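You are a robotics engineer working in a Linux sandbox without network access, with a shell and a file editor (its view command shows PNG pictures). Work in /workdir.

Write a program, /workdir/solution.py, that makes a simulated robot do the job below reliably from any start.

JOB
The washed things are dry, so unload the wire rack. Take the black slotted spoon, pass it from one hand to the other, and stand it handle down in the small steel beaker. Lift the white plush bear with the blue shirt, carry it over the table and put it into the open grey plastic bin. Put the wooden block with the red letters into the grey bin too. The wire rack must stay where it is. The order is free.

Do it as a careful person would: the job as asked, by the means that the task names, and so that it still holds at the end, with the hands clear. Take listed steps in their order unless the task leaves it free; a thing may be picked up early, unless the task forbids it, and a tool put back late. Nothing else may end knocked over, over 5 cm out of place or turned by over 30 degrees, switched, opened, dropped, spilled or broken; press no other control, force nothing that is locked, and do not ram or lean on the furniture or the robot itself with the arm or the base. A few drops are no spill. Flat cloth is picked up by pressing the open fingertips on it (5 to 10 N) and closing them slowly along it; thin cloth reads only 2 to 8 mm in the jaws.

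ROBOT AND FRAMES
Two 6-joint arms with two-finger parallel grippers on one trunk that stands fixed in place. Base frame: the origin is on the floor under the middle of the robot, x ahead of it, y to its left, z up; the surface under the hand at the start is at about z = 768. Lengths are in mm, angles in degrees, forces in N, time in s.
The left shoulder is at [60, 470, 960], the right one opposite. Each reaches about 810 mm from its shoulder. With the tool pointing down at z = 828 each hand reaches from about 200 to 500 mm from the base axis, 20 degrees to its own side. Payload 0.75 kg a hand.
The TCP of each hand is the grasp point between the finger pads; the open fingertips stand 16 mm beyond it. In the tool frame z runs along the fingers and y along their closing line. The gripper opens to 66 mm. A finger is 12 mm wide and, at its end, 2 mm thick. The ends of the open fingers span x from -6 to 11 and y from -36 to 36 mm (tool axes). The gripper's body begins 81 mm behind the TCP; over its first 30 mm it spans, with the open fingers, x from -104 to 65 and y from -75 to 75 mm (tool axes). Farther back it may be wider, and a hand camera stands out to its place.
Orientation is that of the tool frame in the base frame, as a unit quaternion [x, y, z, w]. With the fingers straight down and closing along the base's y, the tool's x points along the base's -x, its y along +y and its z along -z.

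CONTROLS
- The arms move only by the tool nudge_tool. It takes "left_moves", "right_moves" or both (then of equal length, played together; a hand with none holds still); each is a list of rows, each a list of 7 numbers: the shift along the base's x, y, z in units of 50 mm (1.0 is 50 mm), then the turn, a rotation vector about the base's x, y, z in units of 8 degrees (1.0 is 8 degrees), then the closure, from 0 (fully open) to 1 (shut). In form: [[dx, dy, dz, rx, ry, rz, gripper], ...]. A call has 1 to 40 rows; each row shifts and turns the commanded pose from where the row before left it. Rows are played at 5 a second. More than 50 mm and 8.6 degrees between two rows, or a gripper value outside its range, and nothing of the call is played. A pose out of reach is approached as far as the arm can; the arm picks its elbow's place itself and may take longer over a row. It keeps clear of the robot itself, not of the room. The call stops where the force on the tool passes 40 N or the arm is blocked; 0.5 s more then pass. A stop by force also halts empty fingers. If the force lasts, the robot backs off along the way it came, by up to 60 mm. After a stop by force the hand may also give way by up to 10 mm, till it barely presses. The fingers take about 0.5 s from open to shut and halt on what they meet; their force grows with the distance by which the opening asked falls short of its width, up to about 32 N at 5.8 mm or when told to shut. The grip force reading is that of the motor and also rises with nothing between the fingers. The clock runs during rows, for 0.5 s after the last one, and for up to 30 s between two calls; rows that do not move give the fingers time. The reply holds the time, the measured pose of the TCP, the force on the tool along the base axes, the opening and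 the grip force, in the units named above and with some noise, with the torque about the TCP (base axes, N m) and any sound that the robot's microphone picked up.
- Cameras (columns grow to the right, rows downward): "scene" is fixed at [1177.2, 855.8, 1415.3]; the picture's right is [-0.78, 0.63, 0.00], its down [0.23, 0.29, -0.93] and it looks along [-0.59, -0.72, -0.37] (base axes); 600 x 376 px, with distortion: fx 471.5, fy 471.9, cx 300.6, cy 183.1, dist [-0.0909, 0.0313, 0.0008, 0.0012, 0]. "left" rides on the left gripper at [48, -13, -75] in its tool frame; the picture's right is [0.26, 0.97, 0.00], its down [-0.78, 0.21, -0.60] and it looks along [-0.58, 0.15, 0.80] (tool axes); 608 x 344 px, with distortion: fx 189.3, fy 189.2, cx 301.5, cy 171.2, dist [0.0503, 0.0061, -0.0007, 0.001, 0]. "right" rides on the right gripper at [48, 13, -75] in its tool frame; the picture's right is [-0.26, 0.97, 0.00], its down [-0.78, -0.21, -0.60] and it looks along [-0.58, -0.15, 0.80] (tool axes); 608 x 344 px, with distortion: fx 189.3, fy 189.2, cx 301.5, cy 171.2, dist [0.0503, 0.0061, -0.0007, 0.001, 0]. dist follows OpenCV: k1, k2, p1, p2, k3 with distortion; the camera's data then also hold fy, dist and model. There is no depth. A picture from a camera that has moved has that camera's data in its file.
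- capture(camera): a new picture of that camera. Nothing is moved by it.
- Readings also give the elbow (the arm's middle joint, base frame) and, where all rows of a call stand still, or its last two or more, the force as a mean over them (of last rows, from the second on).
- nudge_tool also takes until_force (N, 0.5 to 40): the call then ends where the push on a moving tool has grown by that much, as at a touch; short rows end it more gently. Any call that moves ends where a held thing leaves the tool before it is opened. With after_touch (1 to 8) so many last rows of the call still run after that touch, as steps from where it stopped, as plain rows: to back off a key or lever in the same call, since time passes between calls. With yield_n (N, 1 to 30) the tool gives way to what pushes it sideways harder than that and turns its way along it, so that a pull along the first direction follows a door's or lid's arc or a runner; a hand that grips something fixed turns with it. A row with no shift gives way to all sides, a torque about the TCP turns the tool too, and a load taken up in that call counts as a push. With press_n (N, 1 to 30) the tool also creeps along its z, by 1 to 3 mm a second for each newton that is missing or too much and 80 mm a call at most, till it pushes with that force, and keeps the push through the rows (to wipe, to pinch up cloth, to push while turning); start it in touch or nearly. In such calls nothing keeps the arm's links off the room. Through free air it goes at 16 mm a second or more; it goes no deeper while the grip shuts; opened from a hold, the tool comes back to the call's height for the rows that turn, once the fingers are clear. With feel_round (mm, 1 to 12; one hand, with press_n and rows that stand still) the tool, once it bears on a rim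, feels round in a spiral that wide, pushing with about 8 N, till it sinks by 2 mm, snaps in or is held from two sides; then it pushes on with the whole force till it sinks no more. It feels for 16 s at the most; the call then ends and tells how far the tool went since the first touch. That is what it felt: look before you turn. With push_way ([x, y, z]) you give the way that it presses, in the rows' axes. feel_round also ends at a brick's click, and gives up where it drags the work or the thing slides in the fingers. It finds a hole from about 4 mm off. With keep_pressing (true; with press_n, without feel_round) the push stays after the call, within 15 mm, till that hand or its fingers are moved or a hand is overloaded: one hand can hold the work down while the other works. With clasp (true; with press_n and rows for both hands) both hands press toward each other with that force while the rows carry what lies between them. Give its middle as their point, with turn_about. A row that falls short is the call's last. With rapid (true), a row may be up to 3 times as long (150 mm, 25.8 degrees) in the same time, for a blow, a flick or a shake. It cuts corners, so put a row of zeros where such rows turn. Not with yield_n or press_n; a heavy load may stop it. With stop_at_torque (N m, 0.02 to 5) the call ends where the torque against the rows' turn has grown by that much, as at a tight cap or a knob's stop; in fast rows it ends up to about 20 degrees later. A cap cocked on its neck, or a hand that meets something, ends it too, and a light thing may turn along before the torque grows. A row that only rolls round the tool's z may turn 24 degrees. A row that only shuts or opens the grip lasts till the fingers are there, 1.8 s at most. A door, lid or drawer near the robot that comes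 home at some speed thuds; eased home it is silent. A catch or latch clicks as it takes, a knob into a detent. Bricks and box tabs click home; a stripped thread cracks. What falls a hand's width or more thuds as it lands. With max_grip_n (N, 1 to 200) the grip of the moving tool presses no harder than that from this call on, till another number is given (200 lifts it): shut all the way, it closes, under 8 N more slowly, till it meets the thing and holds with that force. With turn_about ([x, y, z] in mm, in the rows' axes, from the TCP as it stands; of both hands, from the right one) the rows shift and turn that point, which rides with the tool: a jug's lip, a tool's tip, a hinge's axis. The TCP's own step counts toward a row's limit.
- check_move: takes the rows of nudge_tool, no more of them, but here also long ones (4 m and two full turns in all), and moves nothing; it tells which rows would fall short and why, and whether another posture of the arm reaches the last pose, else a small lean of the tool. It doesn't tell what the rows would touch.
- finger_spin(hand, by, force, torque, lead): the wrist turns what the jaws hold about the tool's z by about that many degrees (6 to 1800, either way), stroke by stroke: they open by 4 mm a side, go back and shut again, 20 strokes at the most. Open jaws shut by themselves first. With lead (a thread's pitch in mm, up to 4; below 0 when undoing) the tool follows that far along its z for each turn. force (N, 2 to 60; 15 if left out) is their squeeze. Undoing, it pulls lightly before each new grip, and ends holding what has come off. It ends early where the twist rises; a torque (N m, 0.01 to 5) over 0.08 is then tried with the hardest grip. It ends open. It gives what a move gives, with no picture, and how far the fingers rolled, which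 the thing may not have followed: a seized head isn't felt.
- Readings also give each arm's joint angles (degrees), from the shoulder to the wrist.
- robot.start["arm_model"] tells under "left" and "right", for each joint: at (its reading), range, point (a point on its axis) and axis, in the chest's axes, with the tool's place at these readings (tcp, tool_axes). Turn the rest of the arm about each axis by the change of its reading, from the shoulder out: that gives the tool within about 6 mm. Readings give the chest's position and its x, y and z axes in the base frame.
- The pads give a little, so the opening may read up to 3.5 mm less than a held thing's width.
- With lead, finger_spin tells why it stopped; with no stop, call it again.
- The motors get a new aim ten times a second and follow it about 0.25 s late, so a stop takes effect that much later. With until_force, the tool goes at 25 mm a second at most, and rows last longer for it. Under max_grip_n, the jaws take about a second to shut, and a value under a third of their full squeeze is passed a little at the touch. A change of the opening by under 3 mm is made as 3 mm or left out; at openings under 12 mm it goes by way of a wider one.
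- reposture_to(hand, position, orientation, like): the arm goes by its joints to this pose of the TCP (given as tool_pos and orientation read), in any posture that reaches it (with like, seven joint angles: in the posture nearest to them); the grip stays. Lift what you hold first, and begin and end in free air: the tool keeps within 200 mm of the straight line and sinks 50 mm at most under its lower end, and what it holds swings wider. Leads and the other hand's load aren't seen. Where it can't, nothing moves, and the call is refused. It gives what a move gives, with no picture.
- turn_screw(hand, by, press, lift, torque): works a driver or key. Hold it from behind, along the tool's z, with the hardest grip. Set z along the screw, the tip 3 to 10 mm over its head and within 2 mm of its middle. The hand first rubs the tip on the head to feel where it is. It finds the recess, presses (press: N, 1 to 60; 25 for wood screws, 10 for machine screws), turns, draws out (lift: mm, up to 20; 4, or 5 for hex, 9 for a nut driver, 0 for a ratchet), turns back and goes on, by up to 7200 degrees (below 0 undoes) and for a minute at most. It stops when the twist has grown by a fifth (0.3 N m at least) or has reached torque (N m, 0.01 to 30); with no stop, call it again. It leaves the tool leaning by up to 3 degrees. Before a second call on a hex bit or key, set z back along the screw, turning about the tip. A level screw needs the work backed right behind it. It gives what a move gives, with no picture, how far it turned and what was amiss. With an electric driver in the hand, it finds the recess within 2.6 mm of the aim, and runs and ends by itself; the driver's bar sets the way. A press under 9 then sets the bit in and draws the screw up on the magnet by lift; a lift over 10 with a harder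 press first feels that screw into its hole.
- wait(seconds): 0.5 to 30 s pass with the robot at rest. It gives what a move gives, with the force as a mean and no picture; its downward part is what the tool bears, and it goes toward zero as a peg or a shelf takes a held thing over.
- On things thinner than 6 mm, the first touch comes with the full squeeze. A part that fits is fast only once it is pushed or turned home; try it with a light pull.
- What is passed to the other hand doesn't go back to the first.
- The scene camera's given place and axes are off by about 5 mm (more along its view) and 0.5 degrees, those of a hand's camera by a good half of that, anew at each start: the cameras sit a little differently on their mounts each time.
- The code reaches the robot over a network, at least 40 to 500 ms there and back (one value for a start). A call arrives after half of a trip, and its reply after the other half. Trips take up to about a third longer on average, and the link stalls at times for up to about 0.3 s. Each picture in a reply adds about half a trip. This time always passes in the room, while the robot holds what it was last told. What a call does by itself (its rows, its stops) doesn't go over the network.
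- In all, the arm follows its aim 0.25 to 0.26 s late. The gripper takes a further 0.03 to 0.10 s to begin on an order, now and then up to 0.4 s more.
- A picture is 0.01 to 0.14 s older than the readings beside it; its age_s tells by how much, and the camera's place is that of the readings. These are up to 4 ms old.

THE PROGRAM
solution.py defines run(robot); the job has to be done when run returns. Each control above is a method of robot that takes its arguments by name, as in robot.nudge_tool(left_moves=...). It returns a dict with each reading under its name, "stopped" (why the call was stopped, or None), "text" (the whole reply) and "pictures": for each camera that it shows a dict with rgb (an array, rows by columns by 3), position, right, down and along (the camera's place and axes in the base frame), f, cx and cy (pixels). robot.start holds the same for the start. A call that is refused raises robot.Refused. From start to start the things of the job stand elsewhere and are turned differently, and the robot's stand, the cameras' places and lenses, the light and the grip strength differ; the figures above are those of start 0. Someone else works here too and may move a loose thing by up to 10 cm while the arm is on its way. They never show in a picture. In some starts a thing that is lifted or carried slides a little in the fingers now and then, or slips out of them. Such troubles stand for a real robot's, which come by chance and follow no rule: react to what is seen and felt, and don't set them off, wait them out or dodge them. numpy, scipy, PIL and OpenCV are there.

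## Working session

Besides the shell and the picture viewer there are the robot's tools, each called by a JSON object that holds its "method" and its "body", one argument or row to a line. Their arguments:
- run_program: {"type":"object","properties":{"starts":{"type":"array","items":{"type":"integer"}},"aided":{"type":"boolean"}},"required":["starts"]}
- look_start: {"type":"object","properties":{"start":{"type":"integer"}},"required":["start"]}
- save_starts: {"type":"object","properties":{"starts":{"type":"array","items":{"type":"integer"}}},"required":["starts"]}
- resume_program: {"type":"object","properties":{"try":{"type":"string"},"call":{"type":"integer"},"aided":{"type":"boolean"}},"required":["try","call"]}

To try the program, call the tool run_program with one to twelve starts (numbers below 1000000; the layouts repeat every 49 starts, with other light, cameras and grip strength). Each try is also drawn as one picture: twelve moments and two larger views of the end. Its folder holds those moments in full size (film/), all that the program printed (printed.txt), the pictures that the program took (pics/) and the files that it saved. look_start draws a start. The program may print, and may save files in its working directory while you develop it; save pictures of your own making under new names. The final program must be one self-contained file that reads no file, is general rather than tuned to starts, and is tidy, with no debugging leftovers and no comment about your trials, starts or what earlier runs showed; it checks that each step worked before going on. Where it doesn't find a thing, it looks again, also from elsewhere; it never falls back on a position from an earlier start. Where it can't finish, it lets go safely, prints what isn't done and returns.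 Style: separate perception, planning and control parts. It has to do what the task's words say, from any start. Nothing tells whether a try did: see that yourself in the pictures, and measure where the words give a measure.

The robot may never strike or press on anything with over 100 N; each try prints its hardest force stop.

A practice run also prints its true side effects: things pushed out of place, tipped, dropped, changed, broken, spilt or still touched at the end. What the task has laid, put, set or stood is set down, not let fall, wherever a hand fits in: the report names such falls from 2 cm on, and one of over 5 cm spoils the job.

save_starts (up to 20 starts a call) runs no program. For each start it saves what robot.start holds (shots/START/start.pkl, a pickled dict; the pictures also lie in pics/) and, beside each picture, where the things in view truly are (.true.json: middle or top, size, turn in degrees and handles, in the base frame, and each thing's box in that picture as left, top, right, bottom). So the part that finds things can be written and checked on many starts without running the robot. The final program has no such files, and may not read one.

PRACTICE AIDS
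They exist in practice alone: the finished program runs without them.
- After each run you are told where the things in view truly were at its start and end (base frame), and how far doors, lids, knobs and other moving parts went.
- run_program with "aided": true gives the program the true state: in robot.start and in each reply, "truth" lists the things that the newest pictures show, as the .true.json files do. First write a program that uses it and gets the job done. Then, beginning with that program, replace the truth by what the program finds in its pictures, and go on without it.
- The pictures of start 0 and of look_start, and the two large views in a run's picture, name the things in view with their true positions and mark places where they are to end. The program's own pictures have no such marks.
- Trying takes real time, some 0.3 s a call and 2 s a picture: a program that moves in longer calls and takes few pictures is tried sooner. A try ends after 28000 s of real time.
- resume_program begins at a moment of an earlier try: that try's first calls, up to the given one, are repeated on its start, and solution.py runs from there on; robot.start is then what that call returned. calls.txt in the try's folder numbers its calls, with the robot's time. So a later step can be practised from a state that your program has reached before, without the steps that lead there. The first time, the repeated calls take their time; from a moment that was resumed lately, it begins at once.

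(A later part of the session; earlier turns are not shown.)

```bash
cd /workdir && cat src/20_view.py
```

```text
# ---------------------------------------------------------------- perception: pictures

def sample(image, uv):
    """Bilinear lookup at pixel places; zero outside the image."""
    uv = np.asarray(uv, np.float32)
    count = uv.size // 2
    padded = np.full((-(-count // 1024) * 1024 + 1024, 2), -9, np.float32)
    padded[:count] = np.clip(uv.reshape(-1, 2), -9, 9999)
    values = cv2.remap(image, padded.reshape(-1, 1024, 2), None, cv2.INTER_LINEAR)
    return values.reshape(-1, *image.shape[2:])[:count].reshape(uv.shape[:-1] + image.shape[2:])


def blur(image, sigma):
    return cv2.GaussianBlur(np.asarray(image, np.float32), (0, 0), sigma)


def disc(size):
    return cv2.getStructuringElement(cv2.MORPH_ELLIPSE, (size, size))


def ramp(value, zero, one):
    return np.clip((value - zero) / (one - zero), 0, 1)


def ridges(image, sigma):
    """Scaled second derivatives, from which ridge_strength reads bright lines of any direction."""
    smooth = blur(image, sigma)
    parts = [cv2.Sobel(smooth, cv2.CV_32F, *order) for order in ((2, 0), (1, 1), (0, 2))]
    return np.stack(parts, -1) * np.float32(-sigma ** 2 / 4)


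def ridge_strength(ridge, normal):
    nx, ny = normal[..., 0], normal[..., 1]
    return ridge[..., 0] * nx * nx + 2 * ridge[..., 1] * nx * ny + ridge[..., 2] * ny * ny


class View:
    """A picture with its camera's pose, and with the pixels marked that the hands hide."""

    def __init__(self, picture, pose=None):
        self.rgb = np.asarray(picture["rgb"], np.uint8)
        self.focal = np.array([picture["f"], picture.get("fy", picture["f"])], float)
        self.centre = np.array([picture["cx"], picture["cy"]], float)
        self.dist = np.array(picture.get("dist", np.zeros(5)), float)
        axes = np.array([picture[key] for key in ("right", "down", "along")], float).T
        self.pose = pose or Pose(picture["position"], Rotation.from_matrix(axes).as_matrix())
        self.clear = np.ones(self.rgb.shape[:2], np.float32)

    def project(self, points, pose=None):
        """Pixel places of points; those beside or behind the camera land far outside the picture."""
        local = (pose or self.pose).local(points)
        depth = np.maximum(local[..., 2], np.hypot(local[..., 0], local[..., 1]) / 3 + 1e-6)
        x, y = local[..., 0] / depth, local[..., 1] / depth
        k1, k2, p1, p2, k3 = self.dist
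        r2 = x * x + y * y
        radial = 1 + r2 * (k1 + r2 * (k2 + r2 * k3))
        bent = np.stack([x * radial + 2 * p1 * x * y + p2 * (r2 + 2 * x * x),
                         y * radial + p1 * (r2 + 2 * y * y) + 2 * p2 * x * y], -1)
        return bent * self.focal + self.centre

    def ray(self, uv):
        plain = (np.asarray(uv, float) - self.centre) / self.focal
        plain = cv2.undistortPoints(plain.reshape(-1, 1, 2), np.eye(3), self.dist).reshape(-1, 2)
        return unit(np.c_[plain, np.ones(len(plain))] @ self.pose.R.T).reshape(np.shape(uv)[:-1] + (3,))

    def on_level(self, uv, z):
        """Where the pixels' rays reach the height z."""
        ray = self.ray(uv)
        return self.pose.p + ray * (z - self.pose.p[2]) / np.minimum(ray[..., 2:], -1e-3)

    def hide(self, corners, margin):
        """Mark a convex body as hiding what lies behind it."""
        share = np.linspace(0, 1, 9)[:, None, None, None]
        points = (corners[:, None] * share + corners[None] * (1 - share)).reshape(-1, 3)
        points = points[self.pose.local(points)[:, 2] > 5]
        if len(points) > 2:
            hull = cv2.convexHull(np.clip(self.project(points), -3000, 3000).astype(np.int32))
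            cv2.fillConvexPoly(self.clear, hull, 0)
            cv2.polylines(self.clear, [hull], True, 0, 2 * margin + 1)

    def sees(self, points):
        return sample(self.clear, self.project(points)) > 0.99

    @cached_property
    def log_rgb(self):
        return np.log(blur(self.rgb, 0.7) + 12)

    @cached_property
    def looks(self):
        """For each pixel, from 0 to 1, how it differs from the wooden table."""
        red, green, blue = np.moveaxis(self.log_rgb, -1, 0)
        tint = blue - red
        wood = red[(tint < -0.65) & (self.clear > 0)]
        light = red - (np.median(wood) if len(wood) > 500 else np.log(180, dtype=np.float32))
        grey = ramp(tint, -0.7, -0.25) * ramp(tint, 0.6, 0.3)
        return {"grey": ramp(tint, -0.7, -0.2), "blue": ramp(tint, 0.2, 0.8), "red": ramp(red - green, 0.25, 0.8),
                "white": grey * ramp(light, -0.7, -0.25), "dark": grey * ramp(light, -0.2, -0.65)}

    @cached_property
    def wiry(self):
        """How much greyer than its surroundings a thin thing is."""
        grey = self.log_rgb[..., 2] - self.log_rgb[..., 0]
        return np.minimum(cv2.morphologyEx(grey, cv2.MORPH_TOPHAT, disc(13)), 0.5)


# ---------------------------------------------------------------- perception: the rack as a landmark

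class RackFit:
    """A camera's pose, found by laying the rack's wires over its picture."""

    def __init__(self, view, rack, pivot, spread, search):
        self.view, self.pivot, self.prior = view, pivot, np.diag(np.asarray(spread, float) ** -2)
        self.points, self.tangents = rack.apply(RACK_POINTS), RACK_TANGENTS @ rack.R.T
        self.ridges = {sigma: ridges(view.wiry, sigma) for sigma in (1.5, 2.5)}
        guesses = [np.zeros(6)] + (self.rough_turns() if search else [])
        self.score, self.seen, twist, information = max(map(self.refine, guesses), key=lambda fit: fit[0])
        self.pose = view.pose.twisted(twist, pivot)
        lever = np.eye(6)
        lever[3:, :3] = np.radians(np.cross(np.eye(3), self.pose.p - pivot)).T
        self.covariance = lever @ np.linalg.inv(information) @ lever.T
        self.good = self.score > max(75, (0.42 if search else 0.45) * self.seen)

    def place(self, twist, points):
        return self.view.project(points, self.view.pose.twisted(twist, self.pivot))

    def wires(self, twist):
        """Which points are in view, their pixels, and the normals of the wires there."""
        uv = self.place(twist, self.points)
        along = unit(self.place(twist, self.points + self.tangents) - uv)
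        seen = np.flatnonzero(sample(self.view.clear, uv) > 0.99)
        return seen, uv[seen], along[seen, ::-1] * [-1, 1]

    def rough_turns(self):
        seen, uv, normal = (part[::2] for part in self.wires(np.zeros(6)))
        slopes = np.stack([self.place(step, self.points[seen]) - uv for step in np.eye(6)[:3]])
        turns = grid(*[np.arange(-11, 11.1)] * 3)
        ridge = sample(ridges(self.view.wiry, 3.0) * self.view.clear[..., None], uv + np.tensordot(turns, slopes, 1))
        score = np.clip(ridge_strength(ridge, normal), 0, 0.05).sum(1)
        return [np.r_[best, 0, 0, 0] for best in peaks(turns, score, apart=2.5, count=4)]

    def refine(self, twist):
        for span, sigma in ((8, 2.5), (6, 2.5), (5, 1.5), (4, 1.5), (3, 1.5), (2.5, 1.5), (2.5, 1.5)):
            seen, uv, normal = self.wires(twist)
            offsets = np.arange(-span, span + 0.01, 0.25)
            strength = ridge_strength(sample(self.ridges[sigma], uv[:, None] + offsets[:, None] * normal[:, None]),
                                      normal[:, None])
            best = (strength * np.exp(-0.5 * (offsets / span) ** 2)).argmax(1)
            peak = strength[np.arange(len(seen)), best]
            weight = np.minimum(peak / 0.06, 1) * (peak > 0.015) * (abs(offsets[best]) < span)
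            target, points = uv + offsets[best, None] * normal, self.points[seen]
            for _ in range(2):
                miss, *moved = (((self.place(twist + step, points) - target) * normal).sum(1)
                                for step in np.r_[np.zeros((1, 6)), 0.1 * np.eye(6)])
                slope = (np.array(moved) - miss) / 0.1
                trust = weight / (1 + (4 * miss / span) ** 2)
                information = (slope * trust) @ slope.T + self.prior
                twist = twist - np.linalg.solve(information, slope @ (trust * miss) + self.prior @ twist)
        return (weight * np.exp(-miss ** 2 / 2)).sum(), len(seen), twist, information


def peaks(places, scores, apart, count):
    """The best-scoring places that differ by more than apart in some coordinate."""
    found = []
    for index in np.argsort(-scores)[:2000]:
        if all((abs(places[index] - other) > apart).any() for other in found):
            found.append(places[index])
            if len(found) == count:
                break
    return found


def rack_candidates(view):
    """Likely poses of the rack, from a search over the table in front of the robot."""
    cell, low, size, border = 3.0, np.array([-100.0, -750.0]), (370, 500), 75
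    places = low + cell * np.moveaxis(np.indices(size), 0, -1)
    levels = {}
    for height in (5, 108):
        uv = view.project(np.dstack([places, np.full(size, TABLE + height)]))
        levels[height] = ridges(sample(view.wiry * view.clear, uv).T, 1.8).transpose(1, 0, 2)
    level = abs(RACK_TANGENTS[:, 2]) < 0.1
    poses, scores = [], []
    for yaw in np.arange(-90, 90, 3.0):
        R, total, strengths = turn(yaw * UP), 0, {}
        for point, tangent in zip(RACK_POINTS[level][::2], RACK_TANGENTS[level][::2]):
            kind = (5 if point[2] < 50 else 108, abs(tangent[0]) > 0.5)
            if kind not in strengths:
                strengths[kind] = np.clip(ridge_strength(levels[kind[0]], R[:, int(kind[1])]), 0, 0.05)
            i, j = border + np.round((R @ point)[:2] / cell).astype(int)
            total = total + strengths[kind][i:i + size[0] - 2 * border, j:j + size[1] - 2 * border]
        i, j = np.unravel_index(total.argmax(), total.shape)
        poses.append([*places[i + border, j + border], yaw])
        scores.append(total.max())
    best = peaks(np.array(poses), np.array(scores), apart=np.array([15, 15, 8]), count=3)
    return [Pose([x, y, TABLE], turn(yaw * UP)) for x, y, yaw in best]


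def find_rack(view, least):
    """The rack's pose and the pose that the view then has; None if less than this share of its wires show."""
    fits = [(RackFit(view, rack, view.pose.p, [1.5] * 3 + [30] * 3, search=False), rack)
            for rack in rack_candidates(view)]
    fit, rack = max(fits, key=lambda pair: pair[0].score)
    if fit.score < max(60, least * fit.seen):
        return None
    # A camera's place and bearing are known better than where its rays meet the table.
    back = view.pose.minus(fit.pose) * [0, 0, 1, 1, 1, 0]
    return rack.twisted(back, fit.pose.p), fit.pose.twisted(back)


def fingertip_corners(view, outline):
    """The two corners of a dark fingertip that is expected near this outline, or None."""
    expected = view.project(outline)
    inside, edges = expected.mean(0), []
    for a, b, count in zip(expected[:-1], expected[1:], (20, 6, 20)):
        normal = unit(b - a)[::-1] * [-1, 1]
        share = (np.arange(count)[:, None] + 1.5) / (count + 2)
        edges.append((a + share * (b - a), normal * np.sign(normal @ (a - inside))))
    red = blur(view.rgb[..., 0], 0.6)
    capped, shifts = np.minimum(red, 130), grid(*[np.arange(-16, 17)] * 2)[:, None]
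    contrast = sum((sample(capped, uv + shifts + 2 * n) - sample(capped, uv + shifts - 2 * n)).sum(1) for uv, n in edges)
    lines = []
    for uv, normal in edges:
        across = uv[:, None] + shifts[contrast.argmax()] + np.arange(-4, 4.01, 0.1)[:, None] * normal
        rise = sample(red, across + 0.7 * normal) - sample(red, across - 0.7 * normal)
        sharp = rise.max(1) > 15
        if sharp.mean() < 0.7:
            return None
        found = across[np.arange(len(uv)), rise.argmax(1)][sharp].astype(np.float32)
        dx, dy, x, y = cv2.fitLine(found, cv2.DIST_HUBER, 0.3, 0.01, 0.01).ravel()
        lines.append(np.cross([x, y, 1], [dx, dy, 0]))
    corners = np.cross(lines[:2], lines[1:])
    corners = corners[:, :2] / (corners[:, 2:] + 1e-12)
    return corners if norm(np.diff(corners - expected[1:3], axis=0)) < 3 else None


class Calibration:
    """A Kalman filter for how the hands and their cameras truly lie, given the readings."""

    BASE = [0.3, 0.3, 1.5, 12, 12, 3]
    JOINTS, SAG, FOOT, MOUNT = [1.5, 1.5, 1.5, 3, 3, 3], [0.7], [0.4] * 3 + [2.5] * 3, [0.35] * 3 + [3] * 3
    PLAY = np.diag([0.25] * 3 + [1.0] * 3) ** 2
    DRIFT = np.diag([0, 0, 0.05, 0.4, 0.4, 0] + 2 * ([0.05] * 7 + [0] * 12)) ** 2

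    def __init__(self, arms):
        self.arms = arms
        spread = np.array(self.BASE + 2 * (self.JOINTS + self.SAG + self.FOOT + self.MOUNT))
        self.covariance = np.diag(spread ** 2)
        self.adopt(np.zeros(len(spread)))

    def adopt(self, state):
        self.state, self.adopted = state, {side: self.parts(side, state) for side in SIDES}

    def parts(self, side, state=None):
        """The transform of the arm's foot, its joint offsets, its sag, and its camera's mount."""
        if state is None:
            return self.adopted[side]
        joints, sag, foot, mount = np.split(state[6:].reshape(2, -1)[SIDES.index(side)], [6, 7, 13])
        foot = Pose().twisted(foot, self.arms[side].shoulder).twisted(state[:6], np.array([400, 0, TABLE]))
        return foot, joints, sag[0], camera_mount(side).twisted(mount)

    def offsets(self, side, pose, joints, sag):
        return joints + sag * (norm(flat(pose.p - self.arms[side].shoulder)) / 250 - 2) * np.eye(6)[1]

    def true(self, side, read, state=None):
        arm, (foot, joints, sag, _) = self.arms[side], self.parts(side, state)
        return foot @ arm.forward(arm.inverse(read) + self.offsets(side, read, joints, sag))

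    def joints(self, side, true):
        """The joint angles that are read where the hand truly has this pose."""
        foot, joints, sag, _ = self.parts(side)
        pose = foot.inv() @ true
        return self.arms[side].inverse(pose) - self.offsets(side, pose, joints, sag)

    def reading(self, side, true):
        return self.arms[side].forward(self.joints(side, true))

    def mount(self, side, state=None):
        return self.parts(side, state)[3]

    def camera(self, side, read, state=None):
        return self.true(side, read, state) @ self.mount(side, state)

    def slope(self, function, state):
        here = function(state)
        return here, np.array([function(state + 0.05 * step) - here for step in np.eye(len(state))]).T / 0.05

    def doubt(self, side, read):
        """How many degrees the camera's axes may still be off."""
        expected = self.camera(side, read)
        _, slope = self.slope(lambda state: self.camera(side, read, state).minus(expected)[:3], self.state)
        return float(np.sqrt(np.trace(slope @ self.covariance @ slope.T)))

    def update(self, miss, noise):
        """Take in a measurement, given as a function of the state that should be zero; False if it is absurd."""
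        state = self.state
        for _ in range(2):
            here, slope = self.slope(miss, state)
            surprise, spread = slope @ (state - self.state) - here, slope @ self.covariance @ slope.T + noise
            gain = self.covariance @ slope.T @ np.linalg.inv(spread)
            state = self.state + gain @ surprise
        if surprise @ np.linalg.solve(spread, surprise) > 60:
            return False
        self.covariance = self.covariance - gain @ slope @ self.covariance
        self.adopt(state)
        return True

    def learn_mount(self, side, view, width):
        """Learn the camera's mount from where the fingertips show."""
        for sign in (-1, 1):
            outline = fingertip_outline(sign, width)
            corners = fingertip_corners(view, view.pose.apply(self.mount(side).local(outline)))
            if corners is not None:
                self.update(lambda state: (view.project(outline[1:3], self.mount(side, state)) - corners).ravel(),
                            0.8 ** 2 * np.eye(4))

    def learn_pose(self, side, read, fit):
        """Learn from a camera's pose as it was fitted to the rack; False if the two don't agree."""
        self.covariance = self.covariance + self.DRIFT
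        return self.update(lambda state: self.camera(side, read, state).minus(fit.pose), fit.covariance + self.PLAY)
```

```bash
cd /workdir && cat src/25_things.py
```

```text
# ---------------------------------------------------------------- perception: the things

def circle(count):
    return np.array([heading(yaw) for yaw in np.arange(count) * 360 / count])


def edge(look, points, outward, slack, depth=np.inf, weight=1.0):
    """Probes across an outline: just inside it the picture should have the look, just outside not."""
    return look, points - outward * np.minimum(slack, depth), points + outward * slack, weight


def ball_edge(look, middle, radii, eye, slack, count):
    toward = unit((eye - middle) / radii)
    across = unit(np.cross(toward, [1.0, 0.01, 0.0]))
    ring = circle(count)
    outline = (ring[:, :1] * across + ring[:, 1:2] * np.cross(toward, across)) * radii
    return edge(look, middle + outline, unit(outline), slack, depth=20)


def ball_skin(middle, radii):
    directions = grid(*[np.linspace(-1, 1, 7)] * 3)
    return middle + unit(directions[abs(directions).max(1) == 1]) * radii


class Thing:
    """What is known of a thing beforehand, in its own frame.

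    look: how the picture looks at its origin      rest: the origin's height over the table
    period: the yaw after which it looks the same  cell: the steps of a search, in mm and degrees
    wobble: the roll, pitch and rise it may have   clearly: the contrast that its outline must have
    pieces: its convex parts, as surface points    distance: from how far it is best looked at
    widths: what the gripper may read holding it
    probes(eye, slack): pairs of places on both sides of its outline, as it is seen from there
    grips(): for each way to take it a cost, the point, the yaw of the closing line, and the largest roll
    berths(): the spots and yaws at which it may lie in the bin
    """

    wobble = (0, 0, 0)

    @cached_property
    def skin(self):
        return np.concatenate(self.pieces)

    def seated(self, pose):
        """Its pose in the tool frame after the fingers have closed on it."""
        return pose


class Beaker(Thing):
    """The origin is the middle of its mouth."""
    name, look, rest, period, cell, clearly, distance = "beaker", "dark", 100.0, 0, (7, 0), 0.55, 240
    floor = 3.0
    pieces = [np.concatenate([26 * circle(18) - UP * depth for depth in range(0, 101, 10)])]

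    def probes(self, eye, slack):
        ring = circle(20)
        return [edge("dark", 24 * ring, ring, slack + 1), ("dark", 8 * ring[::2], (27 + slack) * ring[::2], 1.0)]


class Bin(Thing):
    """The origin is the middle of its rim; x runs along it."""
    name, look, rest, period, cell, clearly, distance = "bin", "grey", 75.0, 180, (16, 9), 0.4, 350
    floor, half = 4.0, np.array([130, 95, 0])
    rim, along = map(np.array, zip(*bent_wire(half * [(1, 1, 0), (-1, 1, 0), (-1, -1, 0), (1, -1, 0)], [16] * 4, 9)))
    outward = np.cross(along, UP)
    wall = -12 * outward - rest * UP
    pieces = [(rim - 3 * outward + np.linspace(0, 1, 8)[:, None, None] * wall).reshape(-1, 3)]

    def probes(self, eye, slack):
        rim, outward, wall = self.rim[::2], self.outward[::2], self.wall[::2]
        faces_eye = ((eye - rim) * np.cross(wall, self.along[::2])).sum(-1, keepdims=True) > 0
        sight = unit(eye - rim)
        outward = unit(outward - (outward * sight).sum(-1, keepdims=True) * sight)
        return [edge("grey", rim + wall * faces_eye, outward, slack)]

    def holds(self, pose, point):
        return (abs(pose.local(point)) < self.half - 10)[:2].all()


class Block(Thing):
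    """A cube; each face has a red frame, a pale band and a red sign."""
    name, look, rest, period, cell, clearly, distance = "block", "red", 17.0, 90, (4, 15), 0.2, 220
    wobble, widths = (4, 4, 2), (28, 39)
    pieces = [17 * grid(*[np.linspace(-1, 1, 4)] * 3)]
    faces = [turn(rotvec) for rotvec in ([0, 0, 0], [90, 0, 0], [-90, 0, 0], [0, 90, 0], [0, -90, 0])]
    square = np.array([turn(yaw * UP) @ [1, share, 0] for yaw in range(0, 360, 90) for share in (-0.75, 0, 0.75)])

    def probes(self, eye, slack):
        frame, band = (half * self.square + 17 * UP for half in (14.5, 10.8))
        return [("red", frame @ R.T, band @ R.T, np.maximum(unit(eye - 17 * R[:, 2]) @ R[:, 2] - 0.2, 0))
                for R in self.faces]

    def grips(self):
        return [(abs(skew) / 20, 3 * UP, yaw + skew, 24) for yaw in (0, 90) for skew in (-12, 0, 12)]

    def berths(self):
        spots = grid([-84, -66, 66, 84], [-48, -24, 0, 24, 48], [0])
        return list(product(spots, range(0, 360, 90)))

    def seated(self, pose):
        return centred(pose, pose.R[:, abs(pose.R[1]).argmax()])


class Bear(Thing):
    """The origin is in its neck; x runs from the head to the feet."""
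    name, look, rest, period, cell, clearly, distance = "bear", "grey", 34.0, 360, (9, 18), 0.5, 260
    wobble, widths = (0, 6, 5), (2, 55)
    head, head_size = np.array([-33.0, 0, 2]), np.array([35.0, 38, 34])
    shirt, shirt_size = np.array([26.0, 0, 0]), np.array([28.0, 37, 26])
    ears = [ball_skin([-60, y, 0], [14] * 3)[::4] for y in (-34, 34)]
    pieces = [np.concatenate([ball_skin(head, head_size + 2)] + ears), ball_skin([30, 0, 0], [30, 54, 30]),
              ball_skin([68, 0, 2], [24, 32, 22])]

    def probes(self, eye, slack):
        return [ball_edge("white", self.head, self.head_size, eye, slack + 2, 20),
                ball_edge("blue", self.shirt, self.shirt_size, eye, slack + 7, 20)]

    def grips(self):
        return [(abs(skew) / 20, np.array([2.0, 0, -3]), 90 + skew, 12) for skew in (-15, 0, 15)]

    def berths(self):
        return [(turn(yaw * UP) @ [-23, y, 0], yaw) for yaw in (0, 180) for y in (-10, 10)]


class Spoon(Thing):
    """The origin is on the handle, near the head; x runs toward the head, z stands on its face."""
    name, look, rest, period, cell, clearly, distance = "spoon", "dark", 10.0, 360, (4, 4), 0.5, 270
    wobble, widths = (12, 8, 6), (1, 45)
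    end = np.array([-100.0, 0, 0])
    handle = grid(np.arange(-92, 20, 10), [0], [0])
    side = np.array([[24, 5, 0], [33, 10, 1], [43, 15, 2], [54, 18.5, 3], [66, 20.5, 5], [79, 20, 6], [91, 17, 8],
                     [101, 11, 9]])
    head = np.r_[side, [[107, 0, 10]], side[::-1] * [1, -1, 1]]
    outward = unit(np.cross(UP, np.gradient(head, axis=0)))
    pieces = [grid(np.arange(-100, 25, 8), [-5, 5], [-3, 3]), np.r_[head, head * [1, 0.4, 1] - 3 * UP]]

    def probes(self, eye, slack):
        across = unit(np.cross(eye - self.handle, [1.0, 0, 0]))
        return [edge("dark", self.handle + sign * 4.8 * across, sign * across, slack, depth=4.8) for sign in (-1, 1)] + [
            edge("dark", self.head, self.outward, slack, depth=5),
            edge("dark", self.end[None], np.array([-1.0, 0, 0]), slack + 1, weight=4.0)]

    def grips(self):
        return [(abs(x + 58) / 30, np.array([x, 0.0, 2]), 90, 9) for x in (-73, -58, -43, -28)]

    def seated(self, pose):
        return centred(pose, pose.R[:, 1])


BEAKER, BIN, BLOCK, BEAR, SPOON = Beaker(), Bin(), Block(), Bear(), Spoon()


def centred(pose, axis):
    """A pose in the tool frame, turned so that the axis lies along the closing line, and shifted between the pads."""
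    pose = pose.twisted(np.r_[np.degrees(np.cross(axis * np.sign(axis[1]), [0, 1, 0])), 0, 0, 0], PAD)
    return pose.shifted([0, -pose.p[1], 0])


class Search:
    """Lays a thing's outline over pictures. A guess is a roll, pitch, yaw and shift that act between base and offset."""

    def __init__(self, thing, sights, offset=Pose()):
        self.thing, self.sights, self.offset = thing, sights, offset

    def frames(self, guesses):
        R = Rotation.from_euler("xyz", guesses[:, :3], degrees=True).as_matrix()
        return guesses[:, None, 3:] + (R @ self.offset.p)[:, None], R @ self.offset.R

    def contrast(self, guesses, slack):
        """For each guess, the contrast along the outline and the share of it that is in view, summed over the views."""
        p, R = self.frames(guesses)
        result = np.zeros((2, len(guesses)))
        for view, base in self.sights:
            camera = base.inv() @ view.pose
            eye = (camera.p - p) @ R
            reach = np.maximum(slack, 1.2 * np.linalg.norm(eye, axis=-1, keepdims=True) / view.focal[0])
            sums = np.zeros((3, len(guesses)))
            for look, inside, outside, weight in self.thing.probes(eye, reach):
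                inside, outside = (view.project(points @ R.transpose(0, 2, 1) + p, camera) for points in (inside, outside))
                seen = sample(view.clear, inside) * sample(view.clear, outside)
                step = sample(view.looks[look], inside) - sample(view.looks[look], outside)
                sums += (weight * np.array([seen * step, seen, np.ones_like(seen)])).sum(-1)
            result += sums[:2] / (sums[2] + 1e-9)
        return result

    def best(self, seeds, steps, spread):
        """Climb from the best seeds; spread tells how far each part of a guess is likely to lie from zero."""
        def score(guesses, slack):
            chunks = np.array_split(guesses, len(guesses) // 4000 + 1)
            return np.concatenate([self.contrast(chunk, slack)[0] for chunk in chunks]) - 0.01 * (
                (guesses / np.maximum(spread, 1e-6)) ** 2).sum(1)

        rng, coarse = np.random.default_rng(0), 0.8 * max(steps[3:])
        guesses = np.array(peaks(seeds, score(seeds, coarse), apart=2.5 * np.maximum(steps, 1), count=10))
        for scale in np.repeat(0.75 ** np.arange(8), 2):
            noise = rng.normal(size=(len(guesses), 20, 6)) * steps * scale
            trials = guesses[:, None] + np.concatenate([noise, -noise], 1)
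            scores = score(trials.reshape(-1, 6), coarse * scale).reshape(len(guesses), -1)
            guesses = np.take_along_axis(trials, np.argsort(-scores)[:, :5, None], 1).mean(1)
        best = guesses[[score(guesses, 1.5).argmax()]]
        (total,), (shown,) = self.contrast(best, 1.5)
        (p,), (R,) = self.frames(best)
        return Sighting(self.thing, Pose(p[0], R), total / max(shown, 0.3), shown)


class Sighting:
    def __init__(self, thing, pose, contrast, shown):
        self.pose, self.contrast, self.shown = pose, contrast, shown
        self.fits = contrast > thing.clearly and shown > 0.3
        self.sure = self.fits and shown > 0.7


def find(thing, views, near, radius):
    """The best match for a thing that lies on the table within the radius of a place."""
    base, (step, yaw_step) = Pose(at_height(near, TABLE + thing.rest)), thing.cell
    places = grid(*[np.arange(-radius, radius + 1, step)] * 2, [0])
    places = places[(np.linalg.norm(places, axis=1) <= radius) & (base.apply(places)[:, 0] > TABLE_FRONT)]
    likely = sum(sample(cv2.dilate(view.looks[thing.look], disc(3)) * view.clear + 0.6 * (1 - view.clear) * (thing is BIN),
                        view.project(base.apply(places))) for view in views)
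    places = places[np.argsort(-likely)[:max(30, (likely > 0.5).sum())]]
    yaws = np.arange(0, thing.period, yaw_step) if thing.period else [0]
    seeds = np.concatenate([np.c_[np.tile([0, 0, yaw], (len(places), 1)), places] for yaw in yaws])
    roll, pitch, height = thing.wobble
    found = Search(thing, [(view, base) for view in views]).best(
        seeds, np.array([roll / 2, pitch / 2, yaw_step / 1.5, step / 1.2, step / 1.2, height / 2]),
        np.array([roll, pitch, np.inf, np.inf, np.inf, height]))
    found.pose = base @ found.pose
    return found


def follow(thing, sights, pose, pivot, spread):
    """The best match near a pose. Pose and pivot are in the frame that comes with each view; it turns about the pivot."""
    centre, spread = Pose(pivot), np.array(spread, float)
    seeds = np.r_[np.zeros((1, 6)), np.random.default_rng(0).normal(size=(3000, 6)) * spread]
    found = Search(thing, [(view, base @ centre) for view, base in sights], centre.inv() @ pose).best(
        seeds, np.minimum(spread / 2, [3, 3, 3, 4, 4, 4]), spread)
    found.pose = centre @ found.pose
    return found
```

```bash
cd /workdir && cat src/30_plan.py
```

```text
# ---------------------------------------------------------------- planning

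CRUISE = TABLE + 145  # what is above this passes over everything on the table
JOINT_LIMITS = np.array([[-120, 120], [13, 150], [31, 155], [-165, 165], [15, 121], [-168, 168]])
JOINT_MARGINS = np.array([20, 8, 22, 60, 20, 25])


class Bulk:
    """The room that a gripper takes up, with what it holds, as convex pieces in the tool frame."""

    def __init__(self, width, thing=None, held=None):
        pieces = gripper_parts(width) + ([held.apply(piece) for piece in thing.pieces] if thing else [])
        planes = [np.unique(ConvexHull(piece).equations.round(4), axis=0) for piece in pieces]
        self.pieces, self.corners, self.planes = pieces, np.concatenate(pieces), np.concatenate(planes)
        self.firsts = np.cumsum([0] + [len(some) for some in planes[:-1]])
        self.box = self.corners.min(0) - 40, self.corners.max(0) + 40

    @cached_property
    def skin(self):
        middles = [(piece[:, None] + piece[None]).reshape(-1, 3) / 2 for piece in self.pieces if len(piece) <= 16]
        return np.unique(np.concatenate([self.corners] + middles), axis=0)

    def lowest(self, pose):
        return pose.apply(self.corners)[:, 2].min()

    def gap(self, pose, obstacles):
        """The least distance to these points, up to 40; below zero if one is inside."""
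        local = pose.local(obstacles)
        local = local[((local > self.box[0]) & (local < self.box[1])).all(1)]
        outside = local @ self.planes[:, :3].T + self.planes[:, 3]
        return np.maximum.reduceat(outside, self.firsts, axis=1).min(initial=40.0)

    def raised(self, pose, height):
        return pose.shifted(UP * max(height - self.lowest(pose), 0))


def backed(pose, distance):
    return pose.shifted(-distance * pose.R[:, 2])


def between(first, last, count):
    return [first.toward(last, share) for share in np.linspace(0, 1, count)]


def tilt_of(axis):
    return float(np.degrees(np.arccos(np.clip(axis[2], -1, 1))))


class Trouble(Exception):
    """A step didn't go as planned."""


class Planner:
    """Chooses paths of poses that an arm reaches at ease and that keep its gripper off everything."""

    def __init__(self, calibration, side):
        self.calibration, self.side = calibration, side
        self.shoulder = calibration.arms[side].shoulder

    def strain(self, pose):
        """0 well within the joints' limits, 1 for each joint at its limit, infinite beyond."""
        q = self.calibration.joints(self.side, pose)
        room = np.minimum(q - JOINT_LIMITS[:, 0], JOINT_LIMITS[:, 1] - q) / JOINT_MARGINS
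        return np.inf if room.min() < 0 else float((np.maximum(1 - room, 0) ** 2).sum())

    def choose(self, purpose, options, bulk, obstacles, wanted=15.0):
        """The best path of the options (cost, path), weighing strain and any gap under the wanted one."""
        best, least = None, 12.0
        for cost, path in sorted(options, key=lambda option: option[0]):
            if cost >= least:
                break
            cost += max(map(self.strain, path))
            if cost >= least:
                continue
            poses = [pose for ends in zip(path, path[1:]) for pose in between(*ends, 6)] or path
            crowding = 0
            for pose in sorted(poses, key=lambda pose: pose.p[2]):
                crowding = max(crowding, 6 * max(1 - bulk.gap(pose, obstacles) / wanted, 0) ** 2)
                if cost + crowding >= least:
                    break
            else:
                best, least = path, cost + crowding
        if best is None:
            raise Trouble(f"the {self.side} hand has no room or reach to {purpose}")
        DEBUG(purpose, self, least, best, bulk, obstacles)
        return best

    def route(self, first, last, bulk):
        """A way by the joints that sinks no lower than its ends or the cruising height."""
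        arm, (foot, *_) = self.calibration.arms[self.side], self.calibration.parts(self.side)
        q_first, q_last = (arm.inverse(foot.inv() @ pose) for pose in (first, last))
        floor = min(bulk.lowest(first), bulk.lowest(last), CRUISE)
        count = int(max(abs(q_last - q_first).max() / 5, norm(last.p - first.p) / 28)) + 1
        poses = [foot @ arm.forward(q) for q in np.linspace(q_first, q_last, count + 1)[1:-1]]
        return [bulk.raised(pose, floor) for pose in poses] + [last]

    def swing(self, first, last):
        """A cost for how far the joints must turn."""
        return abs(self.calibration.joints(self.side, first) - self.calibration.joints(self.side, last)).max() / 300

    def viewpoint(self, now, bulk, view, points, distance, obstacles, leans=(-12, 0, 15, 30, 45), tried=()):
        """A pose from which the camera sees the points past the fingers, away from the poses tried before."""
        mount, sight, options = self.calibration.mount(self.side), turn([0, -12, 0]) @ UP, []
        for yaw, lean, share in product(range(-180, 180, 20), leans, (0.85, 1, 1.25)):
            R = hand_axes(yaw, lean)
            pose = bulk.raised(Pose(points.mean(0) - R @ (mount.p + share * distance * sight), R), CRUISE)
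            hidden = 1 - sample(view.clear, view.project(points, pose @ mount)).mean()
            repeated = sum(norm(pose.p - other.p) < 120 and pose.R[:, 0] @ other.R[:, 0] > 0.5 for other in tried)
            cost = 8 * hidden + 3 * repeated + ((lean - leans[0]) / 45) ** 2 + abs(share - 1) + self.swing(now, pose)
            options.append((cost, [pose]))
        return self.choose("look", options, bulk, obstacles, wanted=40)[0]

    def grasp(self, now, thing, place, grips, obstacles):
        """The pose above a thing and the pose at it."""
        bulk, options = Bulk(OPENING), []
        for (cost, point, across, most), flip, lean in product(grips, (-90, 90), range(-56, 57, 8)):
            for roll in np.linspace(-most, most, 7):
                R = hand_axes(yaw_of(place.R[:, 0]) + across + flip, lean, roll)
                pose = bulk.raised(Pose(place.apply(point) - R @ PAD, R), TABLE + 2)
                above = backed(pose, (CRUISE - 15 - bulk.lowest(pose)) / max(-R[2, 2], 0.6))
                unseen = max((place.p - pose.p) @ R[:, 0], 0) / 20
                options.append((cost + unseen + (lean / 40) ** 2 + (roll / most) ** 2, [above, pose]))
        return self.choose(f"take the {thing.name}", options, bulk, obstacles)

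    def lift(self, now, bulk, obstacles):
        """A way up to the cruising height."""
        options, inward = [], unit(flat(self.shoulder - now.p))
        for side_step, drift in product([np.zeros(3), *(12 * circle(8))], (0, 0.3, 0.6, 0.9)):
            clear = now.shifted(side_step + 25 * UP)
            top = clear.shifted((UP + drift * inward) * max(CRUISE - bulk.lowest(clear), 0))
            options.append((drift + norm(side_step) / 50, [clear, top]))
        try:
            return self.choose("rise", options, bulk, obstacles, wanted=22)
        except Trouble:
            return [backed(now, 40), bulk.raised(backed(now, 100), CRUISE)]

    def drop_off(self, now, bulk, thing, held, box, obstacles):
        """The pose above the bin and the pose that sets a held thing down on its floor."""
        options = []
        for (spot, yaw), lean, roll in product(thing.berths(), range(-32, 33, 8), (-12, 0, 12)):
            R = hand_axes(0, lean, roll) @ held.R
            place = Pose(box.apply(spot), turn((yaw_of(box.R[:, 0]) + yaw - yaw_of(R[:, 0])) * UP) @ R)
            pose = place.shifted(UP * (TABLE + BIN.floor - place.apply(thing.skin)[:, 2].min())) @ held.inv()
            cost = (tilt_of(R[:, 2]) / 25) ** 2 + (lean / 60) ** 2 + self.swing(now, pose)
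            for drift in (0, 0.35):
                way = UP + drift * unit(flat(self.shoulder - pose.p))
                options.append((cost + drift, [pose.shifted(way * (CRUISE - bulk.lowest(pose))), pose]))
        return self.choose(f"set the {thing.name} down", options, bulk, obstacles, wanted=18)

    def receive(self, spoon, flip):
        """Poses that look at a spoon held out, stand before its head, and take the head flat between the pads."""
        R = turn([0, -7, 0]) @ turn([180 * flip, 0, 0]) @ np.array([[0, 0, -1], [-1, 0, 0], [0, 1, 0]]) @ turn([0, 15, 0])
        grip = spoon @ Pose([77, 0, 5] - R @ PAD, R)
        look = backed(grip, 130).twisted(np.r_[42 * unit(np.cross(spoon.R[:, 0], UP)), 0, 0, 0], grip.p)
        return [look, backed(grip, 75), grip]

    def handover(self, giver, held, obstacles):
        """Where the giving hand holds the spoon out to this one, and which way up this hand takes it."""
        options, choices, toward = [], {}, np.sign(self.shoulder[1])
        giving = Bulk(10, SPOON, held)
        for x, y, yaw, rise in product((360, 420, 480), (-40, 10, 60), (75, 90, 105, 120), (10, 20, 30, 40)):
            R = turn(toward * yaw * UP) @ turn([0, -rise, 0])
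            offer = giving.raised(Pose([x, toward * y, TABLE], R) @ held.inv(), CRUISE)
            cost = giver.strain(offer) + ((rise - 25) / 30) ** 2 + (y / 100) ** 2
            for flip in (0, 1):
                path = self.receive(offer @ held, flip)
                options.append((cost + abs(self.calibration.joints(self.side, path[-1])[5]) / 300, path))
                choices[id(path)] = offer, flip
        return choices[id(self.choose("take the spoon over", options, Bulk(OPENING), obstacles, wanted=30))]

    def insertion(self, now, bulk, held, mouth, obstacles):
        """Poses that bring the handle's end from above the beaker through its mouth down to its floor."""
        options, inward = [], unit(flat(self.shoulder - mouth))
        depth = BEAKER.rest - BEAKER.floor - 2
        for spin, tilt, bearing in product(range(0, 360, 15), (0, 6, 12, 18, 24), (-40, 0, 40)):
            way, path = turn(bearing * UP) @ inward, []
            for height, lean in ((45, tilt), (-12, tilt), (-depth, min(tilt, 11))):
                R = turn(lean * np.cross(UP, way)) @ turn(spin * UP) @ turn([0, -90, 0])
                end = mouth + height * UP + way * np.tan(np.radians(lean)) * (height if height > -depth else height / 2)
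                path.append(Pose(end - R @ SPOON.end, R) @ held.inv())
            options.append((((tilt - 3) / 14) ** 2 + abs(bearing) / 200 + self.swing(now, path[0]), path))
        return self.choose("stand the spoon in the beaker", options, bulk, obstacles)

    def lookout(self, rack):
        """A pose out of the other hand's way, from which the camera watches the rack and what is behind it."""
        side = np.sign(self.shoulder[1])
        return Pose([390, side * max(side * rack.p[1] + 330, 200), TABLE + 320], hand_axes(-side * 85, 50))
```

```bash
cd /workdir && cat src/40_control.py src/50_job.py
```

```text
# ---------------------------------------------------------------- control

FAST, STEADY, SLOW = (32.0, 6.5), (20.0, 5.0), (10.0, 3.0)  # mm and degrees a row


class Hand:
    """One arm and its gripper, moved in true poses. thing is what it holds, held is that thing's pose in the tool frame."""

    def __init__(self, body, side):
        self.body, self.side, self.plan = body, side, Planner(body.calibration, side)
        self.opening, self.thing, self.held = OPENING, None, None
        self.note(body.robot.start)
        self.aim = self.read

    def note(self, reply):
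        self.read = Pose(reply[self.side + "_tool_pos"], Rotation.from_quat(reply[self.side + "_orientation"]).as_matrix())
        self.width = reply[self.side + "_width"]

    @property
    def pose(self):
        return self.body.calibration.true(self.side, self.read)

    @property
    def bulk(self):
        return Bulk(self.width, self.thing, self.held)

    def play(self, aims, pace, rest=1, **options):
        """Send the commanded pose through these aims. Gives the aims that a stop kept it from."""
        rows, heading_for, last = [], [], self.aim
        for index, aim in enumerate(aims):
            twist = aim.minus(last)
            count = max(1, int(np.ceil(max(norm(twist[3:]) / pace[0], norm(twist[:3]) / pace[1]))))
            rows += [np.r_[twist[3:] / 50, twist[:3] / 8] / count] * count
            last = aim
        rows = [[*map(float, row), 1 - self.opening / OPENING] for row in rows + [np.zeros(6)] * rest]
        self.aim, stopped = last, None
        while rows and not stopped:
            reply = self.body.robot.nudge_tool(**{self.side + "_moves": rows[:40]}, **options)
            self.body.note(reply)
            rows, stopped = rows[40:], reply["stopped"]
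        lag = self.aim.minus(self.read)
        if stopped or norm(lag[3:]) > 32 or norm(lag[:3]) > 9:
            self.aim = self.read
        self.check_hold()
        return bool(stopped)

    def check_hold(self):
        if self.thing and self.width < self.thing.widths[0]:
            thing, self.thing = self.thing, None
            self.body.places[thing] = self.pose @ self.held
            raise Trouble(f"the {thing.name} has slipped out of the {self.side} hand")

    def go(self, *poses, pace=FAST):
        """Move through true poses in free air. The joints' friction can set off a stop, so it goes on after one."""
        for _ in range(3):
            if not self.play([self.body.calibration.reading(self.side, pose) for pose in poses], pace):
                return
            misses = [pose.minus(self.pose) for pose in poses]
            nearest = np.argmin([4 * norm(miss[:3]) + norm(miss[3:]) for miss in misses])
            poses, pace = poses[nearest:], STEADY if pace is FAST else SLOW
        raise Trouble(f"the {self.side} arm is blocked")

    def travel(self, pose):
        self.go(*self.plan.route(self.pose, pose, self.bulk), pace=STEADY if self.thing else FAST)

    def creep(self, *poses, pace=SLOW, **options):
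        """Short moves that keep up the lead which the command has over the joints. True if a touch ended them."""
        lead = self.aim.minus(self.read)
        return self.play([self.body.calibration.reading(self.side, pose).twisted(lead) for pose in poses], pace, **options)

    def near(self, pose, within):
        miss = pose.minus(self.pose)
        return norm(miss[3:]) < within and norm(miss[:3]) < within / 2

    def settle(self, pose, within=3.0, tries=3):
        for _ in range(tries):
            if not self.near(pose, within):
                self.creep(pose)

    def ease(self, pose, within=2.0):
        """Feel the way to a pose; it ends early where something holds the hand back. Gives the distance left."""
        stalls = 0
        for _ in range(6):
            before = self.pose
            touched = self.creep(pose, until_force=12)
            stalls = stalls + 1 + touched if norm(self.pose.p - before.p) < 1 else 0
            if self.near(pose, within) or stalls >= 3:
                break
        return norm(pose.p - self.pose.p)

    def grip(self, opening):
        self.opening = opening
        self.play([], SLOW, rest=3)

    def take(self, thing, place):
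        """Close on a thing at this place and check that it is in the fingers."""
        self.grip(0)
        if not thing.widths[0] <= self.width <= thing.widths[1]:
            self.grip(OPENING)
            raise Trouble(f"the {self.side} hand has missed the {thing.name}")
        self.thing, self.held = thing, thing.seated(self.pose.inv() @ place)
        self.body.places.pop(thing, None)

    def release(self, opening=OPENING):
        self.thing = None
        self.grip(opening)


class Body:
    """The robot with both hands and its cameras, and where it last saw the rack and the things that lie about."""

    def __init__(self, robot):
        self.robot, self.rack, self.scene_pose, self.places = robot, None, None, {}
        self.arms = {side: Kinematics(robot.start, side) for side in SIDES}
        self.calibration = Calibration(self.arms)
        self.hands = {side: Hand(self, side) for side in SIDES}

    def note(self, reply):
        for hand in self.hands.values():
            hand.note(reply)

    def other(self, hand):
        return self.hands[SIDES[1 - SIDES.index(hand.side)]]

    def obstacles(self, hand=None, but=None):
        """Points on all that stands on the table and, for a hand, on the other hand."""
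        points = [self.rack.apply(RACK_POINTS)]
        points += [place.apply(thing.skin) for thing, place in self.places.items() if thing is not but]
        if hand:
            points.append(self.other(hand).pose.apply(self.other(hand).bulk.skin))
        return np.concatenate(points)

    def view(self, camera, picture, own_only=False):
        """A picture with the pose that its camera is thought to have, and with what the robot hides marked."""
        own = self.hands.get(camera)
        view = View(picture, self.calibration.camera(camera, own.read) if own else self.scene_pose)
        for hand in [own] if own_only else self.hands.values():
            parts = gripper_parts(hand.width)[:2 if hand is own else None]
            if hand.thing not in (None, SPOON):
                parts += [hand.held.apply(1.1 * piece[::3]) for piece in hand.thing.pieces]
            for part in parts:
                view.hide(hand.pose.apply(part), 3 if own else 2)
            if hand is not own:
                for link in self.arms[hand.side].links(hand.pose):
                    view.hide((link[:, None] + grid(*[[-28, 28]] * 3)).reshape(-1, 3), 1)
        return view

    def look(self, camera, picture=None):
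        """A new view; that of a hand's camera also checks the calibration and the rack's place."""
        picture = picture or self.robot.capture(camera=camera)["pictures"][camera]
        view, hand = self.view(camera, picture), self.hands.get(camera)
        if hand and hand.width > 60:
            self.calibration.learn_mount(camera, view, hand.width)
            view.pose = self.calibration.camera(camera, hand.read)
        if hand and self.rack:
            self.align(hand, view)
        return view

    def align(self, hand, view):
        rough = self.calibration.doubt(hand.side, hand.read) > 1.2
        fit = RackFit(view, self.rack, hand.pose.p, [5] * 3 + [15] * 3 if rough else [1] * 3 + [4] * 3, search=rough)
        view.fitted = fit.good and self.calibration.learn_pose(hand.side, hand.read, fit)
        if view.fitted:
            view.pose = fit.pose
        elif not rough and fit.seen > 150:
            found = find_rack(view, least=0.5)
            if found and norm(found[0].p - self.rack.p) < 130:
                spin = (yaw_of(found[0].R[:, 0]) - yaw_of(self.rack.R[:, 0]) + 90) % 180 - 90
                DEBUG("rack moved", found[0].minus(self.rack))
                self.rack, view.pose = self.rack.twisted(np.r_[0, 0, spin, found[0].p - self.rack.p]), found[1]


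# ---------------------------------------------------------------- the job

ATTEMPTS = 5
MOVED = 130  # how far from its last place a thing is sought first


class Job:
    def __init__(self, robot):
        self.body = Body(robot)
        self.places = self.body.places
        self.stower = self.giver = self.body.hands["right"]
        self.taker = self.body.hands["left"]
        self.passed = False

    # ------------------------------------------------------------ finding things

    def get_bearings(self):
        """Find the rack, calibrate both hands on it, and note where the things seem to be."""
        body, pictures = self.body, self.body.robot.start["pictures"]
        found = find_rack(View(pictures["scene"]), least=0.22)
        if not found:
            raise Trouble("the rack is not to be seen")
        body.rack, body.scene_pose = found
        views = [body.look(camera, picture) for camera, picture in pictures.items()]
        for hand in (self.taker, self.giver):
            hand.travel(hand.plan.lookout(body.rack))
            views.append(body.look(hand.side))
        for thing in (BIN, BEAKER, BEAR, BLOCK, SPOON):
            seen = find(thing, views, body.rack.p, 600 if thing in (BIN, BEAKER) else 200)
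            DEBUG("hint", thing, seen)
            self.places[thing] = seen.pose

    def view_from(self, hand, points, distance, **wishes):
        """Move a hand to where its camera sees these points, and look."""
        body = self.body
        frame = body.view(hand.side, body.robot.start["pictures"][hand.side], own_only=True)
        hand.travel(hand.plan.viewpoint(hand.pose, hand.bulk, frame, points, distance, body.obstacles(hand), **wishes))
        return body.look(hand.side)

    def spot(self, thing, views, radius=MOVED):
        """Seek a thing in these views and note its place; False if it isn't surely seen."""
        seen = find(thing, views, self.places[thing].p, radius)
        DEBUG("spot", thing, seen)
        if seen.sure:
            self.places[thing] = seen.pose
        return seen.sure

    def locate(self, hand, thing):
        """Look at a thing's last place; if it isn't there, look again from elsewhere and more widely."""
        tried, last = [], at_height(self.places[thing].p, TABLE + thing.rest)
        for attempt in range(4):
            points = Pose(last, self.places[thing].R).apply(thing.skin * (1, 1.3, 2.0, 2.0)[attempt])
            view = self.view_from(hand, points, thing.distance + 40 * attempt, tried=tried)
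            if self.spot(thing, [view], MOVED + 80 * attempt):
                return
            tried.append(hand.pose)
        raise Trouble(f"the {thing.name} is not to be seen")

    # ------------------------------------------------------------ steps

    def pick(self, hand, thing):
        """Take a thing from where it lies and lift it clear."""
        body = self.body
        self.locate(hand, thing)
        for _ in range(3):
            place = self.places[thing]
            above, grip = hand.plan.grasp(hand.pose, thing, place, thing.grips(), body.obstacles(hand, but=thing))
            hand.travel(above)
            hand.settle(above, within=6, tries=1)
            shift = self.confirm(hand, thing, place)
            if shift is not None:
                hand.creep(backed(grip, 55).shifted(shift), pace=STEADY)
                hand.settle(backed(grip, 55).shifted(shift), tries=2)
                shift = self.confirm(hand, thing, place)
                if shift is not None:
                    break
                hand.go(above)
            self.locate(hand, thing)
        else:
            raise Trouble(f"the {thing.name} doesn't stay in view")
        left = hand.ease(grip.shifted(shift))
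        DEBUG("eased", hand, grip.shifted(shift))
        if left > 12:
            raise Trouble(f"something keeps the {hand.side} hand from the {thing.name}")
        hand.take(thing, self.places[thing])
        DEBUG("took", hand)
        self.rise(hand)

    def confirm(self, hand, thing, planned):
        """Look at a thing from close by. Gives its shift from the planned place, or None if that doesn't hold any more."""
        place = self.places[thing]
        seen = follow(thing, [(self.body.look(hand.side), place)], Pose(), np.zeros(3), [1, 1, 4, 5, 5, 1])
        DEBUG("confirm", thing, seen, place)
        place = place @ seen.pose
        change = place.minus(planned)
        if not seen.fits or norm(change[3:]) > 15 or abs(change[2]) > 12:
            return None
        self.places[thing] = place
        return flat(change[3:])

    def rise(self, hand):
        """Bring a hand up to the cruising height, if it is below."""
        bulk = hand.bulk
        if bulk.lowest(hand.pose) < CRUISE - 20:
            clear, top = hand.plan.lift(hand.pose, bulk, self.body.obstacles(hand))
            hand.go(clear, top, pace=SLOW)
            hand.settle(top, within=10, tries=1)

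    def put_in_bin(self, hand):
        body, thing = self.body, hand.thing
        for _ in range(4):
            box = self.places[BIN]
            above, down = hand.plan.drop_off(hand.pose, hand.bulk, thing, hand.held, box, body.obstacles(hand))
            hand.travel(above)
            hand.settle(above, within=6, tries=1)
            if not self.spot(BIN, [body.look(camera) for camera in ("scene", body.other(hand).side, hand.side)]):
                self.locate(hand, BIN)
            elif abs(self.places[BIN].apply(BIN.half) - box.apply(BIN.half)).max() < 10:
                break
        else:
            raise Trouble("the bin doesn't stay in view")
        hand.creep(above.toward(down, 0.75), pace=STEADY)
        left = hand.ease(down, within=3)
        DEBUG("eased", hand, down)
        if left > 25:
            raise Trouble(f"something keeps the {thing.name} off the bin's floor")
        self.places[thing] = hand.pose @ hand.held
        hand.release(hand.width + 12 if thing is BLOCK else OPENING)
        hand.go(above, pace=STEADY)
        hand.release()

    def stow(self, thing):
        """Bring a thing from the rack into the bin, and see that it lies there."""
        hand = self.stower
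        if hand.thing is not thing:
            self.locate(hand, BIN)
            self.pick(hand, thing)
        self.put_in_bin(hand)
        self.locate(hand, thing)
        if not BIN.holds(self.places[BIN], self.places[thing].p):
            raise Trouble(f"the {thing.name} is not in the bin")

    def measure_held(self, hand, views, spread):
        """Find how the spoon lies in a hand."""
        seen = follow(SPOON, [(view, hand.pose) for view in views], hand.held, PAD, spread)
        DEBUG("held", SPOON, seen, hand.pose, hand)
        if not seen.fits:
            raise Trouble(f"the spoon is not to be seen in the {hand.side} hand")
        hand.held = seen.pose

    def pass_spoon(self):
        body, giver, taker = self.body, self.giver, self.taker
        offer, flip = taker.plan.handover(giver.plan, giver.held, body.obstacles())
        self.make_way(taker, offer)
        giver.travel(offer)
        taker.travel(taker.plan.receive(giver.pose @ giver.held, flip)[0])
        self.measure_held(giver, [body.look(camera) for camera in ("scene", giver.side, taker.side)], [6, 10, 4, 8, 2, 3])
        spoon = giver.pose @ giver.held
        _, before, grip = taker.plan.receive(spoon, flip)
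        taker.go(backed(grip, 110), before, pace=STEADY)
        taker.settle(before, tries=2)
        body.look(taker.side)
        taker.ease(grip, within=3)
        DEBUG("eased", taker, grip)
        body.look(taker.side); body.look(giver.side)
        taker.take(SPOON, spoon)
        DEBUG("took", taker)
        body.look(taker.side)
        self.passed = True
        giver.release()
        giver.go(backed(giver.pose, 90), pace=STEADY)
        taker.check_hold()
        self.measure_held(taker, [body.look(camera) for camera in ("scene", giver.side, taker.side)], [8, 8, 6, 4, 3, 5])

    def make_way(self, hand, offer):
        side = np.sign(hand.plan.shoulder[1])
        hand.travel(Pose([380, side * 340, TABLE + 280], hand_axes(-side * 70, 25)))

    def stand_spoon(self):
        body, hand, watcher = self.body, self.taker, self.giver
        for turn_ in range(5):
            mouth, held = self.places[BEAKER].p, hand.held
            path = hand.plan.insertion(hand.pose, Bulk(hand.width), held, mouth, body.obstacles())
            hand.travel(path[0])
            hand.settle(path[0], tries=2)
            if turn_ == 0:
                points = np.r_[self.places[BEAKER].apply(BEAKER.skin), (path[0] @ held).apply(SPOON.pieces[0])]
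                self.view_from(watcher, points, 400, leans=(45, 55, 65))
            views = [body.look(camera) for camera in ("scene", watcher.side, hand.side)]
            self.measure_held(hand, views, [5, 6, 4, 3, 2, 6])
            if not self.spot(BEAKER, views):
                raise Trouble("the beaker is not to be seen")
            if norm(self.places[BEAKER].p - mouth) < 12 and norm(hand.held.apply(SPOON.end) - held.apply(SPOON.end)) < 12:
                break
        path = [pose.shifted(self.places[BEAKER].p - mouth) @ held @ hand.held.inv() for pose in path]
        hand.settle(path[0].toward(path[1], 0.55), within=2.5)
        DEBUG("eased", hand, path[0].toward(path[1], 0.55))
        for pose in (path[1], path[1].toward(path[2], 0.5), path[2]):
            hand.ease(pose, within=4)
            DEBUG("eased", hand, pose)
            body.look(watcher.side)
        hand.release()
        hand.go(backed(hand.pose, 60), pace=SLOW)
        body.look(hand.side)
        hand.go(backed(hand.pose, 30))
        body.look(watcher.side)

    def move_spoon(self):
        if not self.passed:
            if not self.giver.thing:
                self.locate(self.taker, BEAKER)
                self.taker.travel(self.taker.plan.lookout(self.body.rack))
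                self.pick(self.giver, SPOON)
            self.pass_spoon()
        self.stand_spoon()

    # ------------------------------------------------------------ the whole

    def attempt(self, step, *arguments):
        """Do a step, trying again after a trouble. True if it is done."""
        for _ in range(ATTEMPTS):
            try:
                step(*arguments)
                return True
            except (Trouble, self.body.robot.Refused) as trouble:
                print("Trouble:", trouble)
                self.recover()
        return False

    def recover(self):
        for hand in self.body.hands.values():
            if not hand.thing and hand.opening < OPENING:
                hand.release()
            self.rise(hand)

    def do(self):
        self.get_bearings()
        steps = {"bear into the bin": (self.stow, BEAR), "block into the bin": (self.stow, BLOCK),
                 "spoon into the beaker": (self.move_spoon,)}
        undone = [name for name, step in steps.items() if not self.attempt(*step)]
        print("Not done: " + ", ".join(undone) if undone else "All done.")


def run(robot):
    Job(robot).do()
```

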